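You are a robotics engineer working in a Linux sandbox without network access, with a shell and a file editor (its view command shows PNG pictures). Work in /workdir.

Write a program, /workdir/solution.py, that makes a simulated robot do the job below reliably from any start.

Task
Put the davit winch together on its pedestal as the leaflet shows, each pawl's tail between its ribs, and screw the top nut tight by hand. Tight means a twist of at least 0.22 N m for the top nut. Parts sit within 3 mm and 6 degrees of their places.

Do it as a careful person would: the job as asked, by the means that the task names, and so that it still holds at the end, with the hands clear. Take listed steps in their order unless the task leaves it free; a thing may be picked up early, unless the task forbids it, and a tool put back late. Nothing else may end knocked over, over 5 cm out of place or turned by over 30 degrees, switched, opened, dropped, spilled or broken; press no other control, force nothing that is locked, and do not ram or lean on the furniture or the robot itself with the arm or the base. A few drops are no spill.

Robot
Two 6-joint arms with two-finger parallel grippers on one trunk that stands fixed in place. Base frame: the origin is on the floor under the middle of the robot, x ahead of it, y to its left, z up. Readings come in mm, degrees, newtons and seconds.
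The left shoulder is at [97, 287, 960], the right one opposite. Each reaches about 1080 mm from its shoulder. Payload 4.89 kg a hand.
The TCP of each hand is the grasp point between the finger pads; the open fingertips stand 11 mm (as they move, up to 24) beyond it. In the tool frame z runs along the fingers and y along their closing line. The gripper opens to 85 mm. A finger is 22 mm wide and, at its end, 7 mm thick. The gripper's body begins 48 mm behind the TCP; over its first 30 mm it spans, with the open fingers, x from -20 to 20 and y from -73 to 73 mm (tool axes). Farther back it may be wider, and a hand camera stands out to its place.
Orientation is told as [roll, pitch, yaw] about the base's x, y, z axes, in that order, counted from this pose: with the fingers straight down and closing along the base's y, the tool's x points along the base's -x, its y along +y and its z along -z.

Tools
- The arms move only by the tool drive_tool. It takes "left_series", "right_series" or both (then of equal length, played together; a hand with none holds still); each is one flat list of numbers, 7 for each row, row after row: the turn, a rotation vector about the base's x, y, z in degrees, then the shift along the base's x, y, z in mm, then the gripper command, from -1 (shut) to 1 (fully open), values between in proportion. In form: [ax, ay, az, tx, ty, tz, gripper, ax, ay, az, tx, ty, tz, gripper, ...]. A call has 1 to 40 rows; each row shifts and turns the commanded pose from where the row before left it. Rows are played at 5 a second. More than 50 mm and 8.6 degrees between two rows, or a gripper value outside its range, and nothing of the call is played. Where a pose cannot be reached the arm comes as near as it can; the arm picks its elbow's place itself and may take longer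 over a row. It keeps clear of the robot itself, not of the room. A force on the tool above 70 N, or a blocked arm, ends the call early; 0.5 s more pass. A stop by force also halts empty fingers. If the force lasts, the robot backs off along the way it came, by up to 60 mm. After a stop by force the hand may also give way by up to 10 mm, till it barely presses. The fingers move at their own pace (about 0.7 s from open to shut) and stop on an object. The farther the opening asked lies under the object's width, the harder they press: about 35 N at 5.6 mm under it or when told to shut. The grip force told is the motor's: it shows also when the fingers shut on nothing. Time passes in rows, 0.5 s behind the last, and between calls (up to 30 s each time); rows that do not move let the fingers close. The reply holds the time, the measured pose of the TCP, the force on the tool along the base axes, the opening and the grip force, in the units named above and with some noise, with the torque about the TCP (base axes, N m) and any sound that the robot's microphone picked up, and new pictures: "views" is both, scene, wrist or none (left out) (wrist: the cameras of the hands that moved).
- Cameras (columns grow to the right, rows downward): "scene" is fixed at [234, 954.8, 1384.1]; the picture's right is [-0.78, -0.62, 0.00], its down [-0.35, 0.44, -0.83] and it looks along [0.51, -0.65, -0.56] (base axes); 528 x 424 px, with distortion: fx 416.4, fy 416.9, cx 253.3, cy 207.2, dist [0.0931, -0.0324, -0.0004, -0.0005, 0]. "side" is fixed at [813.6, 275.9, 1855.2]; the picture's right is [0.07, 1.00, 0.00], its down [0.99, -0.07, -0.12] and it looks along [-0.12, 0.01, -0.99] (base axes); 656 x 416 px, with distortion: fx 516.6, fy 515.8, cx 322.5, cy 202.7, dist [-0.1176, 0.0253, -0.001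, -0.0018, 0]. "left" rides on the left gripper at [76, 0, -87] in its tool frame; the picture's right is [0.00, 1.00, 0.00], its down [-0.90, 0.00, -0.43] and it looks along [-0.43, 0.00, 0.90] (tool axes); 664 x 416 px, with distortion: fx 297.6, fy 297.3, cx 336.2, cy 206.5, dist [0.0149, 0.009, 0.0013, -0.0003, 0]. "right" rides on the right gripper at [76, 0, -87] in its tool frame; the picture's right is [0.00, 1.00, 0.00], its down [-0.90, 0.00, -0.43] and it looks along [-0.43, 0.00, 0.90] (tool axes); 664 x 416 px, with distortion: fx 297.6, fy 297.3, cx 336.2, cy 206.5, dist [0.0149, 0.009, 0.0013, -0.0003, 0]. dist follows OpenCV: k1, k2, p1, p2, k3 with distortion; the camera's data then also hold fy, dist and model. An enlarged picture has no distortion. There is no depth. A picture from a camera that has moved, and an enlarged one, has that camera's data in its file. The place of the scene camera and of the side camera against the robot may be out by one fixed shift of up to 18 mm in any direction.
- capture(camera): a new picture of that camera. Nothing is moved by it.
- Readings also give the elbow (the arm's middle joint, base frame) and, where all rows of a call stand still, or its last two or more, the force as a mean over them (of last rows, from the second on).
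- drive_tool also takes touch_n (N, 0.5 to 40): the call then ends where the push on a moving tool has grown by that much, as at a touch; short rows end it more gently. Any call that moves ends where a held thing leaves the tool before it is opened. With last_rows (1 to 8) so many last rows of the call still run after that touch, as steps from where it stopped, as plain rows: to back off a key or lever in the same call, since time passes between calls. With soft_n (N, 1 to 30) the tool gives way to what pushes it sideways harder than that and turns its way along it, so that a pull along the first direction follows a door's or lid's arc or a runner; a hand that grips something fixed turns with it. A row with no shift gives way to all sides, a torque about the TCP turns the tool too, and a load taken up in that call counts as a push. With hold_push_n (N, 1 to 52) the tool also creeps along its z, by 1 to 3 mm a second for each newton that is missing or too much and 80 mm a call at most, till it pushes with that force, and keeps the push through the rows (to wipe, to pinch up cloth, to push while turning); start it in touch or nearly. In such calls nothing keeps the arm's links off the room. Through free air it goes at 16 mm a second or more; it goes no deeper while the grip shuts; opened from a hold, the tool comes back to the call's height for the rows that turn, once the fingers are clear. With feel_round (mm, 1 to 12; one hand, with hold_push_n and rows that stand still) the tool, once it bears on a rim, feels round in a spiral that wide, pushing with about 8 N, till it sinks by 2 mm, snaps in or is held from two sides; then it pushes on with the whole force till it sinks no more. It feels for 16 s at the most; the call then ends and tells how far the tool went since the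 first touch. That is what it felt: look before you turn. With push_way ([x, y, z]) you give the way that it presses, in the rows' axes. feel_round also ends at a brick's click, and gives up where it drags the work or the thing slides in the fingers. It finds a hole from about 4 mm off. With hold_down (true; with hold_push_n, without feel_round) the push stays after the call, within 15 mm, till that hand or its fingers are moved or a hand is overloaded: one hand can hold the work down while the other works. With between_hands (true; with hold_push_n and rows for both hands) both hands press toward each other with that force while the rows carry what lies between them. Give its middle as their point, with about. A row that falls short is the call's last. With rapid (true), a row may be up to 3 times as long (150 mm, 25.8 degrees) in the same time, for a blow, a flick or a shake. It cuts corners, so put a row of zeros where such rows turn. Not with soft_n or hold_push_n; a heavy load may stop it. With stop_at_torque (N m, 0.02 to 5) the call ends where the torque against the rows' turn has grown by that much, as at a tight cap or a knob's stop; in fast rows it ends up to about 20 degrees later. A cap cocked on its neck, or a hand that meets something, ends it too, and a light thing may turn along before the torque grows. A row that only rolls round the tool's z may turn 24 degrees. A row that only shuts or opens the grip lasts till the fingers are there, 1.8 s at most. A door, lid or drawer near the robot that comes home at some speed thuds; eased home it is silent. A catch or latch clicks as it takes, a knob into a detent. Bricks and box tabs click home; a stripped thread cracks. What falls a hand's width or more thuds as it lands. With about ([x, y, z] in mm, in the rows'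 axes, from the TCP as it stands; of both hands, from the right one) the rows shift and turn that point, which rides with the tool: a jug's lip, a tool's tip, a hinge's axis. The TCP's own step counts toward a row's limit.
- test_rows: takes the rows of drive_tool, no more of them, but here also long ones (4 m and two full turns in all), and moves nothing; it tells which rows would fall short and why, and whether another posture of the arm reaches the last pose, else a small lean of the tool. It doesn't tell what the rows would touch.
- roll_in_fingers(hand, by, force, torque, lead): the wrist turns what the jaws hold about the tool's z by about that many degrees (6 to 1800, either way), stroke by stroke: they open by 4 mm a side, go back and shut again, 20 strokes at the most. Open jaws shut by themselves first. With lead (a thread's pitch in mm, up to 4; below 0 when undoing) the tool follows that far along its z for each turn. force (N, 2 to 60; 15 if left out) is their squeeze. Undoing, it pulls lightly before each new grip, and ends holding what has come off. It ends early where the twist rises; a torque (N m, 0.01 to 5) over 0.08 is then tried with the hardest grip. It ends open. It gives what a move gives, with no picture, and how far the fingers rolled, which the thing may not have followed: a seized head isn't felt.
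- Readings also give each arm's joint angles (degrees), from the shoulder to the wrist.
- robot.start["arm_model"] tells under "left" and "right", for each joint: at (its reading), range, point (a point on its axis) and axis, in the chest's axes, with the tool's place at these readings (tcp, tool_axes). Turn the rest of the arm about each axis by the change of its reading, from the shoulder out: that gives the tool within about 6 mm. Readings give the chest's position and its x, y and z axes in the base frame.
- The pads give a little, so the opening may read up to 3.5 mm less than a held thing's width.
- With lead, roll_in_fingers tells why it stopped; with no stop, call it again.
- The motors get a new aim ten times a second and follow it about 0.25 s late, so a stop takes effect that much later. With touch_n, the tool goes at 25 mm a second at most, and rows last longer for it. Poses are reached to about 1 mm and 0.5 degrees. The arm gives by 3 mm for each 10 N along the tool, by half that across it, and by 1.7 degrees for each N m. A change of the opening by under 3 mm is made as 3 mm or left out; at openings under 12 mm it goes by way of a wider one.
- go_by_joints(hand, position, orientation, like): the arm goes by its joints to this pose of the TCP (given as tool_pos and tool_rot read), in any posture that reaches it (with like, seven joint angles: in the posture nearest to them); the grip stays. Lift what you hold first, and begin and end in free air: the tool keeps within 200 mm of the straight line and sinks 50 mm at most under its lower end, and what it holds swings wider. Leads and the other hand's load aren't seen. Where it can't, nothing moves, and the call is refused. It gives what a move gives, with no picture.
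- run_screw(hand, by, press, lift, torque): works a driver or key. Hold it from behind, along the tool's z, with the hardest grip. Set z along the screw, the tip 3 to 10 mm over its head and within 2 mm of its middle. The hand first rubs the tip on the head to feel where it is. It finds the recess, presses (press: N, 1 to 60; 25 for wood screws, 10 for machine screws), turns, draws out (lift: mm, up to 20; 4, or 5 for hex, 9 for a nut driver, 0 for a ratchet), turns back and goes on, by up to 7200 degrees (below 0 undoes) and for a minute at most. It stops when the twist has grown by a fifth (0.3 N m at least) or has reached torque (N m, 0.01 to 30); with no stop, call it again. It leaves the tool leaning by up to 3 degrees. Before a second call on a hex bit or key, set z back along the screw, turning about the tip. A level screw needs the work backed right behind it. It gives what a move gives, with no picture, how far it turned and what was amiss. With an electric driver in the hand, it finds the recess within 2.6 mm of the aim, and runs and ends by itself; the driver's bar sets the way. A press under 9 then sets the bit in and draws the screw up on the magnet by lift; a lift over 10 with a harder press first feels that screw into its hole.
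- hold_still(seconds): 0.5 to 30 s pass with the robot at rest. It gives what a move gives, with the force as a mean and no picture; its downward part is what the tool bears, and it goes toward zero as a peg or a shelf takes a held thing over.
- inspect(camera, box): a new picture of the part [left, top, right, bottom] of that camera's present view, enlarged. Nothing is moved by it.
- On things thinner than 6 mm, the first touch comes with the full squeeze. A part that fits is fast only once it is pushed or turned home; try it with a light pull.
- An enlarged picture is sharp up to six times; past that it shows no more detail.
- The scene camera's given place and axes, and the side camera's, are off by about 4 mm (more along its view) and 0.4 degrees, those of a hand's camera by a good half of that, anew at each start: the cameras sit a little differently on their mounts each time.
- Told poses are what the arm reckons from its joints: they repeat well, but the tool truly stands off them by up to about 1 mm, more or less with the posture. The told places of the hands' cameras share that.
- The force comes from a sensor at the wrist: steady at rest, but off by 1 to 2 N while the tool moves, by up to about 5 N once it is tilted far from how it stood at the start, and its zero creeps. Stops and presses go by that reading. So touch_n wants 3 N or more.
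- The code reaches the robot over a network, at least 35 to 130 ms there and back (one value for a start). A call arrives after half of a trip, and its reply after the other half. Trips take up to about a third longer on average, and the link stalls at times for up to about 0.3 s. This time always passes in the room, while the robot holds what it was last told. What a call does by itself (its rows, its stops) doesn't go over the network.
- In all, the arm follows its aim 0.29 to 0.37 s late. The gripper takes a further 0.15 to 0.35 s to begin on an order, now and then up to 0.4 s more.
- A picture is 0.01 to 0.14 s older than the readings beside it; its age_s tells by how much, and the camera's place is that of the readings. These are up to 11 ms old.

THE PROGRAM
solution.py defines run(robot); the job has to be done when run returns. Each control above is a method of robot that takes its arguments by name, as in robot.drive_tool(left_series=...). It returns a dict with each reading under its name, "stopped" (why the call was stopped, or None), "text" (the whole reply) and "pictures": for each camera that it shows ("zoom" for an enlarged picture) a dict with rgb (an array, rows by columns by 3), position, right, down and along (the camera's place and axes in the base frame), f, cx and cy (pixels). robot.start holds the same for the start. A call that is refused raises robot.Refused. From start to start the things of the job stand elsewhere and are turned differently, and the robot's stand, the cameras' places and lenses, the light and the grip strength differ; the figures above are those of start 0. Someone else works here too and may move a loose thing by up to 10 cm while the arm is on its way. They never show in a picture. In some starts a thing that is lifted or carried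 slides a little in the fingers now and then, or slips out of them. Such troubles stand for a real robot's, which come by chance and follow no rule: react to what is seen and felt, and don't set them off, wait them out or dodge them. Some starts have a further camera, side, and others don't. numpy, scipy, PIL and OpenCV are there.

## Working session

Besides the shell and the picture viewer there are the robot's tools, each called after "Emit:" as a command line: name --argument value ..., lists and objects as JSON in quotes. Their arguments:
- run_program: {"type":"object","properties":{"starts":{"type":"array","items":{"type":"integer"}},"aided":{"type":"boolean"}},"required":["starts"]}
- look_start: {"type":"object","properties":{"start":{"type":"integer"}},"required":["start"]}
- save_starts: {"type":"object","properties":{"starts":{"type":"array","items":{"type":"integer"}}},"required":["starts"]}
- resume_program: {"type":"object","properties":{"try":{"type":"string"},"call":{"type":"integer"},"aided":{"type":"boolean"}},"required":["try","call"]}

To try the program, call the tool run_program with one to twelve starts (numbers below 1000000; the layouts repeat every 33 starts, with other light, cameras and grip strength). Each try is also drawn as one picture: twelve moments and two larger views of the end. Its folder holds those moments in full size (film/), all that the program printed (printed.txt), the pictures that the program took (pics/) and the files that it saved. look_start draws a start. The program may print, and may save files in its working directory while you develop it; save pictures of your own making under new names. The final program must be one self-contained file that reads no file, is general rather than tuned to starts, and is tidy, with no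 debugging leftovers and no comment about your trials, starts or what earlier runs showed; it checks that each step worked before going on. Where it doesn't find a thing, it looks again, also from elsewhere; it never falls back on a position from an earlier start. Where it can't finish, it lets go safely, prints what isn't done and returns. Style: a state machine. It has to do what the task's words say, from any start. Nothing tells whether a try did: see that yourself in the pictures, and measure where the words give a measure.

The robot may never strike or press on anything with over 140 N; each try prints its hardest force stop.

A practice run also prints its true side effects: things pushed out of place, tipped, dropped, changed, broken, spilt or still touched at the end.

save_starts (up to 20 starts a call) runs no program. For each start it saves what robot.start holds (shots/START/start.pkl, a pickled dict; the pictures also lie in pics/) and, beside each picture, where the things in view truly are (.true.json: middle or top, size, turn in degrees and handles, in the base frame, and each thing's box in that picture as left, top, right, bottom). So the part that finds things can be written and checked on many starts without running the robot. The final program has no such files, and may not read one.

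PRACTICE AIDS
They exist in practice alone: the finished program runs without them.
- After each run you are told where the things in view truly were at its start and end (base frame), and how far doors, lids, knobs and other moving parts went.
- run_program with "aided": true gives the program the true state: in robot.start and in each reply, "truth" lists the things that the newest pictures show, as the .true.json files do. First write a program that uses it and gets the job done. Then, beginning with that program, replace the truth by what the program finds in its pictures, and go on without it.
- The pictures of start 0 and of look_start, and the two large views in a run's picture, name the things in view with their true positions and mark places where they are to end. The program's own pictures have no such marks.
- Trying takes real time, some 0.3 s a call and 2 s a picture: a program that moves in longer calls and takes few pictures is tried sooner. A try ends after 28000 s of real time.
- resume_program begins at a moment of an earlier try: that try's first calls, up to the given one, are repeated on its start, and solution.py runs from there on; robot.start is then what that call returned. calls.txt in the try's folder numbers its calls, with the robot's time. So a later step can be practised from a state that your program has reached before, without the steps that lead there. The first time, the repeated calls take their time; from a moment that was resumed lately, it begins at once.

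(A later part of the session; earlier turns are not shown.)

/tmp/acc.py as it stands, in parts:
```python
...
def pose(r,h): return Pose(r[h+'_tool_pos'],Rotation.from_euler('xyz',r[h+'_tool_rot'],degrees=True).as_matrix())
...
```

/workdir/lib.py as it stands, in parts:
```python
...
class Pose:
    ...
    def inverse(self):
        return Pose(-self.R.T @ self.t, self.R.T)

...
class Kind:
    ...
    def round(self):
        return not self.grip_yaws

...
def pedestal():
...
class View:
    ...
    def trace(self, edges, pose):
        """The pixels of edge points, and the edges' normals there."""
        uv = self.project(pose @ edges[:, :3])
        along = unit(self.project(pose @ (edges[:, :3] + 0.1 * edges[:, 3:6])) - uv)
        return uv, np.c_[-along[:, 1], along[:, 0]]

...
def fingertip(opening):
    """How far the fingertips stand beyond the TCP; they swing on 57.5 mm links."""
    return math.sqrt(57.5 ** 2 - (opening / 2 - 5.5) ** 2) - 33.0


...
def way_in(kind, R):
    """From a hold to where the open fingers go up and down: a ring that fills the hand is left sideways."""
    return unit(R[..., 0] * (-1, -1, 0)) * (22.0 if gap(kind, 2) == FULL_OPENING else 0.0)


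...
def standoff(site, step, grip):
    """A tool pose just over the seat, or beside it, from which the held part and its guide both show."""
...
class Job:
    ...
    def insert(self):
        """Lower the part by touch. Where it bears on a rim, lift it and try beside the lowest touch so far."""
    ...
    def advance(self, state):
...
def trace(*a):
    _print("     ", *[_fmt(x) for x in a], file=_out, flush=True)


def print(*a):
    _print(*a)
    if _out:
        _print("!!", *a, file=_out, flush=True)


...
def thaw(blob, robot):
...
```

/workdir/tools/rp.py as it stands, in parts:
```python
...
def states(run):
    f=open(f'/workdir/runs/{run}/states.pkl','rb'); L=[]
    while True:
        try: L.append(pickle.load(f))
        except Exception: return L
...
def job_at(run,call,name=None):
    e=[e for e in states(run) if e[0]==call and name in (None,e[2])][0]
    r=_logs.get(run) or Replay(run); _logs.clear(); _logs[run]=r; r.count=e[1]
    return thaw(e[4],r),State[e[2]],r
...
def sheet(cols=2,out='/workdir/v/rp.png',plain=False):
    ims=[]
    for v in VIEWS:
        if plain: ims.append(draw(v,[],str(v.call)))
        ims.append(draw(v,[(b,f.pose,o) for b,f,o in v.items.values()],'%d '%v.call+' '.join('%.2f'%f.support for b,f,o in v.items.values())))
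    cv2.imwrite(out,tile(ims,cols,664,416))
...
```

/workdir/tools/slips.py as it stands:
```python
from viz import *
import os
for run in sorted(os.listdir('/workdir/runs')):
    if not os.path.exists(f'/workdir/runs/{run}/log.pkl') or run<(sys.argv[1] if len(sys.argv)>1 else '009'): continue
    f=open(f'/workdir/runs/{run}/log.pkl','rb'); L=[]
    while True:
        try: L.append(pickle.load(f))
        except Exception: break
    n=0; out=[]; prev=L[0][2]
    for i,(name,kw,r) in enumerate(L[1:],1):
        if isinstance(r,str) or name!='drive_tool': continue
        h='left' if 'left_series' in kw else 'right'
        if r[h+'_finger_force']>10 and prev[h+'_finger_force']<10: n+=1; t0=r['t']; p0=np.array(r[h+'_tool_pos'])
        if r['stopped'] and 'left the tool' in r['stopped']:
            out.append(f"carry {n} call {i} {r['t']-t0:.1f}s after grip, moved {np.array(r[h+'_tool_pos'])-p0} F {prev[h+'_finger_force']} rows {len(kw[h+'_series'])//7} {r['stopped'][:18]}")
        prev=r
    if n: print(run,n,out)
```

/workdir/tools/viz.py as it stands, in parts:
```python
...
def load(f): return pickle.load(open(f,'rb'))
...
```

```bash
cd /workdir; awk '/CHOOSE drum/{f=1} f' runs/033_start8/trace.txt | grep -v "CHOOSE\|RECOVER\|pedestal" | sed 's/stopped in row \([0-9]*\).*/stop \1/; s/  */ /g' | cut -c1-150 | head -150
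```

```text
[240] t539 INSPECT drum
 ()
!! INSPECT: the drum isn't where it was
[244] t552 SEARCH drum
 ((0.73 drum [131. 386. 82.] 0) (0.73 drum [130. 385. 78.] 0) (0.72 drum [132. 384. 78.] 0) (0.31 drum [-61. 401. 66.] 90))
[246] t556 INSPECT drum
 ()
!! INSPECT: the drum isn't where it was
[248] t559 SEARCH drum
 ((0.31 drum [ 88. 274. 68.] 90) (0.30 drum [-101. 377. 71.] 96) (0.29 drum [-61. 403. 64.] 90) (0.27 drum [211. 169. 66.] 78))
 ((0.37 drum [171. 201. 45.] 78) (0.14 drum [ 34. 312. 47.] 84) (0.13 drum [170. 206. 57.] 90) (0.11 drum [ 19. 330. 46.] 90))
 ((0.53 drum [115. 406. 106.] 0) (0.48 drum [110. 410. 113.] 0) (0.27 drum [ 87. 456. 92.] 84))
 ((0.37 drum [115. 406. 106.] 0) (0.33 drum [110. 410. 113.] 0) (0.30 drum [-101. 377. 71.] 96) (0.29 drum [-61. 403. 64.] 90))
[254] t570 INSPECT drum
 ()
!! INSPECT: the drum isn't where it was
[256] t575 SEARCH drum
 ((0.30 drum [-62. 407. 66.] 90) (0.29 drum [-67. 406. 67.] 90) (0.27 drum [-71. 406. 70.] 90) (0.25 drum [-69. 406. 60.] 84))
 ((0.45 drum [125. 377. 98.] 0) (0.29 drum [213. 192. 52.] 102) (0.12 drum [-27. 512. 69.] 90) (0.11 drum [ 15. 336. 46.] 90))
 ((0.25 drum [181. 174. 74.] 90) (0.17 drum [-47. 397. 107.] 12) (0.14 drum [479. 399. 109.] 0))
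 ((0.53 drum [125. 377. 98.] 0) (0.29 drum [-67. 406. 67.] 90) (0.29 drum [213. 192. 52.] 102) (0.27 drum [-71. 406. 70.] 90))
[262] t587 INSPECT drum
 ()
!! INSPECT: the drum isn't where it was
[264] t592 SEARCH drum
 ((0.40 drum [-99. 359. 69.] 90) (0.20 drum [-105. 369. 70.] 90) (0.19 drum [-59. 392. 65.] 90) (0.17 drum [-58. 391. 67.] 90))
 ((0.56 drum [166. 207. 59.] 84) (0.21 drum [219. 248. 58.] 90) (0.20 drum [183. 210. 44.] 84) (0.11 drum [ 16. 331. 46.] 90))
[268] t598 INSPECT drum
 ()
!! INSPECT: the drum isn't where it was
[270] t601 SEARCH drum
 ((0.52 drum [132. 386. 78.] 0))
 ((0.21 drum [179. 29. 55.] 90) (0.15 drum [178. 158. 59.] 90) (0.13 drum [ 77. 357. 66.] 90) (0.10 drum [135. 125. 67.] 90))
 ((0.36 drum [ 5. -13. 70.] 0) (0.07 drum [275. 230. 87.] 90))
 ((0.52 drum [132. 386. 78.] 0) (0.36 drum [ 5. -13. 70.] 0) (0.21 drum [179. 29. 55.] 90) (0.16 drum [178. 158. 59.] 90))
[276] t612 INSPECT drum
 ((0.63 [-0.03 1.28 -0.94] 6.52))
[278] t617 APPROACH drum
 left lean 20.00 cost 0.40 drop 0.00 
 ((0.63 0.76 3.34))
 at [133.39 389.55 77.09] tilt 6.03
[281] t622 GRASP drum
 left lean 20.00 cost 0.31 drop 0.00 
 miss [-0.17 0.71 0.69 0.02 -0.12 -0.06] (-1.00 -1.20 0.40) None
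 width 49.60 34.00 (-0.90 -1.00 0.20)
 width 49.60 (-1.00 -1.50 -5.90)
[284] t630 ALIGN drum
 held 0.87 [ 0.45 0.36 -0.41 -0.57 1.97 1.99] [0.11 0.05 0.34 0.11 0.09 2.65]
 seat [-0.13 0.24 -0.25 -0. 0. -0.01]
[287] t635 INSERT drum
 short [-0.41 -0.1 59.34] [-0.21 -0. 15.54 0.27 -0.1 -0.01] (-1.10 -0.80 -2.50) stop 18
 pressed [-0.21 -0.4 -0.56 0.29 -0.51 0.06] (-4.20 0.40 19.60) None
[291] t647 RELEASE drum
[293] t651 VERIFY drum
 sits 0.86 [-0.27 -0.13 -0.3 0.09 -0.56 1.89]
[295] t654 INSPECT lower jaw
 ((0.94 [ 0.76 -3.16 -4.71] 5.49) (0.92 [ 0.72 -3.17 -4.63] 5.59) (0.92 [ 0.72 -3.17 -4.63] 5.59))
[297] t657 APPROACH lower jaw
 left lean 10.00 cost 1.00 drop 0.00 
 ((0.94 0.96 1.51) (0.92 0.49 0.72) (0.92 0.49 0.72) (0.64 0.33 7.72) (0.61 0.40 10.12) (0.57 0.70 10.51))
 at [100.79 248.34 12.74] tilt 5.64
[300] t665 GRASP lower jaw
 left lean 10.00 cost 0.80 drop 0.00 
 miss [-0.61 0.32 0.75 0. 0.14 0.05] (1.10 0.00 -1.10) None
 width 83.60 29.40 (1.10 0.20 -1.40)
 width 83.60 (0.60 -0.70 -1.90)
[304] t675 ALIGN lower jaw
!! ALIGN: the left arm was stopped: stop 4
[306] t678 SEARCH lower jaw
 ((0.86 lower jaw [ 95. 234. 9.] 0) (0.11 lower jaw [ 86. 155. 9.] 12) (0.07 lower jaw [101. 302. 10.] 0))
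[308] t681 INSPECT lower jaw
 ((0.89 [1.09 0.27 0.76] 5.80) (0.86 [ 0.98 -0.06 1.53] 5.90) (0.84 [ 0.9 -0.36 2.11] 6.35))
[310] t684 APPROACH lower jaw
 left lean 10.00 cost 1.43 drop 0.00 
 ((0.89 0.63 1.48) (0.86 0.79 1.01) (0.84 0.41 0.86) (0.63 0.65 9.36) (0.59 0.63 4.71) (0.48 0.77 6.89))
 at [ 96.03 233.2 12.77] tilt 5.89
[312] t689 GRASP lower jaw
 left lean 0.00 cost 0.85 drop 0.00 
 miss [-0.29 -0.29 0.73 0.15 -0.09 0.05] (-0.20 -0.60 -1.00) None
 width 83.60 28.90 (-0.20 -0.30 -1.10)
 width 83.60 (-0.10 0.00 -1.80)
[316] t699 ALIGN lower jaw
 held 0.89 [ -0.55 0.59 -1.14 0.98 -15.91 0.25] [0.07 0.06 0.1 0.64 0.67 2.88]
 guide 0.89 [-0.18 -0.06 0.16 0.29 -0.24 0. ]
 seat [-0.29 -0.02 0.14 -0. 0. 0.02]
!! ALIGN: the lower jaw has swung in the fingers
[318] t702 ALIGN lower jaw
 held 0.87 [ 0.04 -0.04 -0.03 0.31 -0.32 0.08] [0.06 0.05 0.15 0.31 0.3 3. ]
 guide 0.81 [-0.12 -0.17 0.12 0.13 -0.22 0. ]
 seat [-0.03 -0.35 -0.18 0. 0. 0.07]
[321] t706 INSERT lower jaw
 short [-11.44 8.35 27.69] [-11.24 8.05 26.09 -1.13 -1.47 -0.28] (2.10 -0.30 -1.40) stop 5
 short [-14.54 11.15 32.09] [-14.64 11.55 25.59 -0.64 -0.69 0.17] (1.60 -1.00 -1.70) stop 11
 short [-15.74 13.55 28.69] [-15.14 13.75 21.59 0.05 -0.24 -0.18] (1.70 0.00 -1.30) stop 11
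 short [-14.64 14.15 24.69] [-14.24 13.85 21.59 -0.02 -0.32 -0.18] (0.90 -0.30 -1.40) stop 6
 short [-14.64 14.55 24.89] [-14.34 14.45 20.79 -0.02 -0.32 -0.18] (1.70 -0.10 -1.70) stop 7
 short [-14.94 13.95 23.59] [-14.94 14.05 20.99 -0.02 -0.32 -0.18] (1.90 0.00 -1.40) stop 7
!! INSERT: the lower jaw didn't go home
[381] t777 ALIGN lower jaw
 held 0.42 [-4.37 0.3 -2.77 0.63 -0.32 0.2 ] [0.08 0.09 0.28 0.46 0.53 3. ]
!! ALIGN: the lower jaw wasn't seen in the fingers
[387] t787 INSPECT lower jaw
 ((1.02 [ 8.4 -4.56 -0.47] 5.82) (1.02 [ 8.38 -4.73 -0.09] 5.80) (0.83 [ 8.54 -4.18 -1.4 ] 5.75))
[389] t792 APPROACH lower jaw
 left lean 0.00 cost 0.98 drop 0.00 
 ((1.02 0.90 1.20) (1.02 0.67 1.06) (0.83 0.99 1.83) (0.80 1.00 1.93) (0.79 0.98 1.96) (0.59 0.49 7.73))
 at [104.31 228.49 12.93] tilt 5.98
[391] t796 GRASP lower jaw
 left lean 0.00 cost 0.86 drop 0.00 
 miss [ 0.32 -0.88 0.49 -0.08 -0.03 0.09] (0.00 0.00 -1.00) None
 width 81.80 21.00 (0.20 -0.20 -0.70)
 width 81.80 (-0.20 0.00 -2.00)
[396] t808 ALIGN lower jaw
 held 0.98 [ -0.47 0.55 -0.98 1.38 -13.55 0.28] [0.06 0.06 0.11 0.52 0.62 2.91]
 guide 0.86 [ 0.02 -0.34 0.2 0.39 -0.18 0. ]
 seat [-0.06 -0.26 -0.11 0. 0. 0.05]
!! ALIGN: the lower jaw has swung in the fingers
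[398] t811 ALIGN lower jaw
 held 0.96 [ 0.02 -0.02 -0.01 0.22 -0.05 0.05] [0.06 0.05 0.14 0.26 0.26 3. ]
 guide 0.83 [-0.04 -0.35 0.21 0.27 -0.21 0. ]
 seat [-0.02 -0.66 -0.15 -0. 0. 0.03]
[401] t814 INSERT lower jaw
 short [-4.02 2.74 26.72] [-4.02 2.74 21.82 -0.49 -0.83 -0.05] (1.30 -0.10 -1.50) stop 9
 short [-4.62 3.84 27.12] [-4.82 3.84 21.82 -0.14 -0.61 0.03] (1.40 -0.80 -0.70) stop 9
 short [-5.12 3.64 24.62] [-4.22 3.84 21.92 -0.28 -0.47 0.08] (1.10 -0.90 -0.60) stop 7
 short [-6.02 2.84 25.72] [-5.42 2.54 21.92 0. -0.6 0.01] (1.30 -1.10 -0.60) stop 8
 short [-6.12 4.84 26.52] [-6.02 4.54 23.82 -0.35 -0.26 0.02] (1.30 -0.50 -1.70) stop 7
 short [-6.32 4.04 26.92] [-5.62 3.14 23.32 -0.28 -0.47 0.28] (1.60 -0.80 -0.50) stop 8
!! INSERT: the lower jaw didn't go home
[504] t935 ALIGN lower jaw
 held 0.97 [-1.36 0.12 2.45 -1.52 -2.4 -0.44] [0.06 0.05 0.14 0.33 0.29 3. ]
 guide 0.85 [ 0.13 -0.38 0.18 0.29 -0.09 0. ]
 seat [ 0.29 -0.52 -0.18 -0. 0. 0.03]
[507] t938 INSERT lower jaw
 short [-10.1 6.95 29.27] [-10.3 6.85 21.37 -1.09 -2.34 0.03] (1.40 -0.80 -1.40) stop 13
 short [-14.3 9.95 27.37] [-14.8 10.75 25.27 -0.4 -0.64 0.11] (5.80 -4.60 -3.20) stop 7
 short [-15.2 10.95 30.67] [-15.8 9.95 22.97 -0.34 -0.43 -0.17] (5.20 -2.00 -0.70) stop 12
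 short [-15.3 9.55 28.37] [-14.7 9.45 22.77 -0.54 -0.79 0.31] (1.90 -1.00 -1.20) stop 10
 short [-15.4 10.65 28.47] [-14.6 10.45 22.77 -0.54 -0.79 0.31] (1.80 -0.50 -1.60) stop 9
 short [-15.5 10.05 29.07] [-15.7 10.35 22.67 -0.54 -0.79 0.31] (1.70 -1.00 -0.90) stop 11
!! INSERT: the lower jaw didn't go home
[610] t1043 ALIGN lower jaw
 held 1.00 [-10.77 0.05 0.5 -1.32 12.78 -0.11] [0.06 0.06 0.15 0.46 0.54 2.93]
 guide 0.91 [ 0.16 -0.34 0.15 0.32 -0. 0. ]
 seat [ 0.26 -0.26 -0.3 -0. 0. 0.03]
!! ALIGN: the lower jaw has swung in the fingers
!! Not done: seat the lower jaw, seat the stripper ring, seat the upper jaw, seat the washer, seat the feeder arm, seat the shaft, seat the top nut, t
!! real time 1969 cpu 68
```

```bash
cd /workdir/tools; cat > /tmp/a.py <<'E'
import sys; sys.path.insert(0,'/workdir/tools')
from rp import *
import lib
_rec=lib.recognise
for call in (240,246,254,262,268,276):
    job,st,r=job_at('033_start8',call,'INSPECT')
    print(call,job.part.fit.pose.t,job.part.fit.pose.tilt,job.part.fallen)
    try: job.advance(st)
    except Diverged as e: print('div',e)
sheet(3)
E
python3 /tmp/a.py; cat ../shots/8/*scene*.true.json | python3 -c "
import json,sys
d=json.load(sys.stdin)
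for t in (d if isinstance(d,list) else d.get('things',d)):
    if 'drum' in str(t): print(t)"
```

```text
240 [902.31 341.62 807.89] 0.0 False
      ()
INSPECT: the drum isn't where it was
246 [901.38 340.69 807.17] 0.0 True
      ()
INSPECT: the drum isn't where it was
254 [885.31 361.57 831.23] 0.0 True
      ()
INSPECT: the drum isn't where it was
262 [895.07 331.74 822.63] 0.0 True
      ()
INSPECT: the drum isn't where it was
268 [936.59 161.7  783.92] 84.03298830905526 True
      ()
INSPECT: the drum isn't where it was
276 [902.34 340.82 803.11] 0.0 True
      ((0.63 [-0.03  1.28 -0.94] 6.52))cat: '../shots/8/*scene*.true.json': No such file or directory
Traceback (most recent call last):
  File "<string>", line 3, in <module>
    d=json.load(sys.stdin)
json.decoder.JSONDecodeError: Expecting value: line 1 column 1 (char 0)
```

View /workdir/v/rp.png

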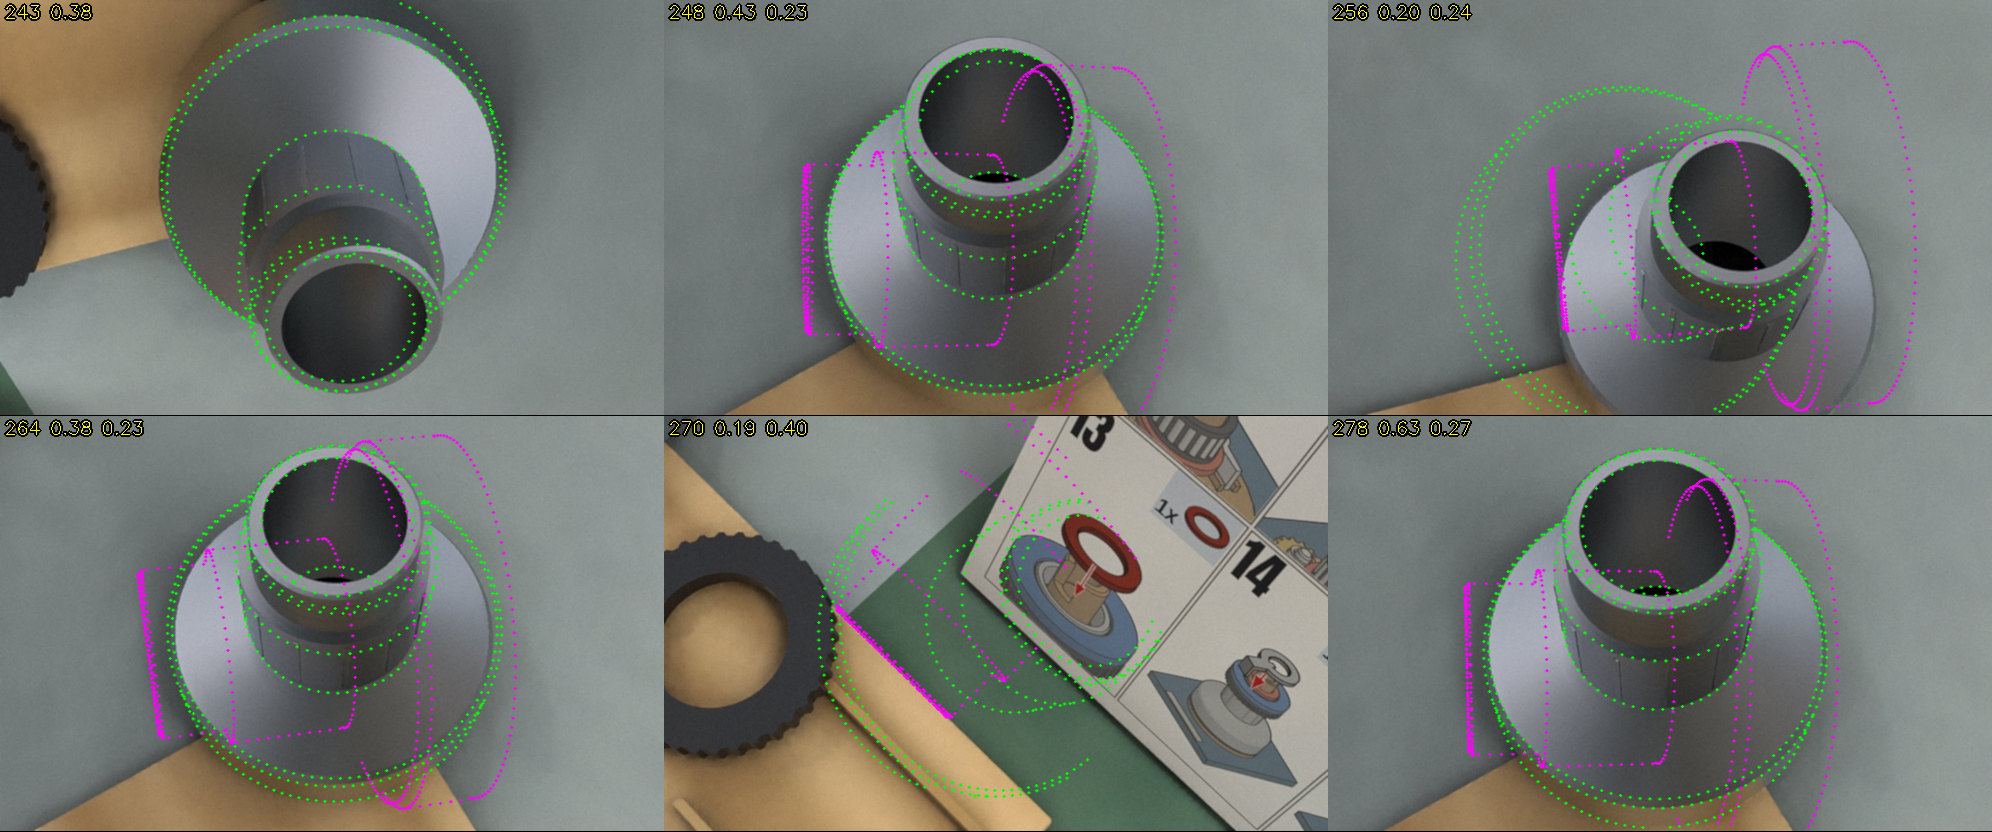

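```bash
cd /workdir/tools; cat > /tmp/a.py <<'E'
import sys; sys.path.insert(0,'/workdir/tools')
from rp import *
import glob,os,re,collections
for run in sorted(glob.glob('/workdir/runs/033_*')):
    run=os.path.basename(run); S=states(run); out=[]
    for k,e in enumerate(S[:-1]):
        if e[2] in('ALIGN',) and S[k-1][2]=='GRASP' and e[3] in(11,12,13):
            job=thaw(e[4],None); g=job.grip; kind=job.part.kind
            tool=standoff(job.site,job.step,g); p=job.site.pedestal.inverse()@tool@g.hold.inverse()
            out.append('%s aside %.0f z %.0f -> %s'%(kind.name[:5],np.hypot(*p.t[:2]),p.t[2],S[k+1][2]))
    print(run,' | '.join(out))
S=states('033_start4')
for k,e in enumerate(S[:-1]):
    if e[2]=='RECOVER' and S[k-1][2]=='GRASP':
        job=thaw(e[4],None); g=job.grip; tip=fingertip(84)
        c=g.hold@np.array([(x,0,tip) for x in(-11,11)])+way_in(job.part.kind,g.hold.R)
        print('entry corners: dist',np.hypot(c[:,0],c[:,1]),'z',c[:,2])
Z=collections.defaultdict(list)
for f in glob.glob('/workdir/runs/033_*/trace.txt'):
    cur=None
    for l in open(f):
        m=re.match(r'\[\d+\] t\d+ (\w+) ?(.*)',l)
        if m: cur=m.groups(); n=0
        elif 'sits' in l and cur[0]=='VERIFY':
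            v=[float(x) for x in re.findall(r'-?\d+\.\d*',l)]
            if v[0]>0.4: Z[cur[1]].append(v)
for k,v in Z.items():
    v=np.array(v); print(k,len(v),'sup',v[:,0].min().round(2),'z',np.sort(v[:,3])[[0,len(v)//2,-3,-2,-1]],'xy',np.hypot(v[:,1],v[:,2]).max().round(1),'tilt',np.hypot(v[:,4],v[:,5]).max().round(1),'yaw',np.abs(v[:,6]).max())
E
python3 /tmp/a.py; python3 slips.py 2>&1 | tail -30 | cut -c1-200
```

```text
033_start10 lower aside 15 z 129 -> RECOVER | strip aside 0 z 129 -> INSERT | upper aside 0 z 129 -> INSERT
033_start17 lower aside 15 z 129 -> RECOVER | strip aside 0 z 129 -> INSERT | upper aside 0 z 129 -> INSERT
033_start2 lower aside 0 z 129 -> INSERT | strip aside 0 z 129 -> INSERT | upper aside 0 z 129 -> INSERT
033_start20 
033_start21 lower aside 15 z 129 -> RECOVER | strip aside 0 z 129 -> INSERT | upper aside 15 z 129 -> RECOVER
033_start28 lower aside 15 z 129 -> RECOVER | strip aside 0 z 129 -> INSERT | upper aside 15 z 129 -> RECOVER
033_start32 lower aside 15 z 129 -> RECOVER | strip aside 0 z 129 -> INSERT | upper aside 0 z 129 -> INSERT
033_start4 lower aside 0 z 129 -> RECOVER
033_start6 lower aside 15 z 129 -> RECOVER | strip aside 0 z 129 -> INSERT | upper aside 0 z 129 -> INSERT
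033_start7 lower aside 0 z 129 -> INSERT | strip aside 0 z 129 -> INSERT | upper aside 0 z 129 -> INSERT
033_start8 lower aside 15 z 129 -> RECOVER | lower aside 15 z 129 -> RECOVER | lower aside 15 z 129 -> RECOVER
033_start9 lower aside 0 z 129 -> INSERT | strip aside 0 z 129 -> INSERT | upper aside 15 z 129 -> RECOVER
entry corners: dist [27.5   6.83] z [-3.    4.52]
entry corners: dist [24.5   5.45] z [-3.  8.]
entry corners: dist [24.5   3.83] z [-3.    4.52]
entry corners: dist [27.5   6.83] z [-3.    4.52]
entry corners: dist [30.5  11.45] z [-6.  5.]
entry corners: dist [24.5   3.83] z [-1.    6.52]
bush 24 sup 0.91 z [-0.88 -0.44  0.25  0.4   0.45] xy 0.5 tilt 0.4 yaw 5.08
gear 26 sup 0.85 z [0.03 0.68 2.44 2.6  2.94] xy 0.9 tilt 0.8 yaw 15.72
pawl 22 sup 0.82 z [-0.34  0.11  0.79  0.84  1.11] xy 0.7 tilt 1.1 yaw 1.86
washer 20 sup 0.86 z [-0.64  0.36  0.75  0.88  0.95] xy 0.6 tilt 0.8 yaw 5.9
bearing 22 sup 0.77 z [-0.92  0.01  0.31  0.36  0.39] xy 0.6 tilt 0.5 yaw 3.73
spacer 11 sup 0.86 z [-0.28  0.19  0.26  0.32  0.41] xy 0.5 tilt 0.3 yaw 2.4
drum 12 sup 0.81 z [-0.52 -0.04  1.12  1.67  3.47] xy 0.9 tilt 2.0 yaw 4.24
lower jaw 9 sup 0.95 z [-0.37  0.08  0.27  0.3   1.33] xy 0.7 tilt 1.0 yaw 3.49
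stripper ring 9 sup 0.88 z [-0.07  0.18  0.4   0.62  1.38] xy 0.9 tilt 1.1 yaw 4.15
upper jaw 9 sup 0.87 z [-0.49  0.3   0.45  0.48  1.32] xy 1.2 tilt 1.1 yaw 3.68
feeder arm 9 sup 0.85 z [-0.02  0.28  0.36  0.46  1.52] xy 0.5 tilt 1.0 yaw 1.25
shaft 9 sup 0.82 z [0.17 0.42 0.55 0.55 0.57] xy 0.6 tilt 0.3 yaw 0.25
top nut 9 sup 0.94 z [-0.83 -0.49 -0.3  -0.23 -0.16] xy 0.3 tilt 0.3 yaw 3.89
012_start3 2 ['carry 2 call 91 4.3s after grip, moved [ 39.9  33.  109.9] F 31.2 rows 30 stopped in row 9 (']
012_start4 1 []
017_start0 4 []
017_start1 4 []
017_start2 4 []
017_start3 5 ['carry 2 call 68 3.9s after grip, moved [41.8 34.3 37.5] F 31.1 rows 30 stopped in row 9 (']
017_start4 4 []
017_start5 3 []
023_start0 2 ['carry 2 call 69 8.1s after grip, moved [99.  85.8 59.3] F 24.2 rows 31 stopped in row 30 ']
023_start1 11 []
023_start3 10 []
023_start5 10 []
026_start1 7 []
028_start1 1 []
029_start1 1 []
030_start1 7 ['carry 5 call 2179 1069.7s after grip, moved [  4.4 -24.   -3.5] F 6.9 rows 40 stopped in row 5 (']
031_start1 4 []
032_start1 12 []
033_start10 30 []
033_start17 31 []
033_start2 31 ['carry 10 call 219 3.5s after grip, moved [-30.  114.1  96.3] F 25.4 rows 11 stopped in row 6 (']
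033_start20 4 []
033_start21 26 ['carry 16 call 359 4.1s after grip, moved [-87.6 212.   76.1] F 37.9 rows 15 stopped in row 8 (']
033_start28 30 []
033_start32 31 []
033_start4 12 []
033_start6 30 []
033_start7 23 []
033_start8 15 ['carry 6 call 145 4.1s after grip, moved [113.4 232.6 117.8] F 33.7 rows 16 stopped in row 10 ', 'carry 13 call 305 3.1s after grip, moved [-17.2 -59.8  36.2] F 30.2 rows 15 stopped in 
033_start9 30 []
```

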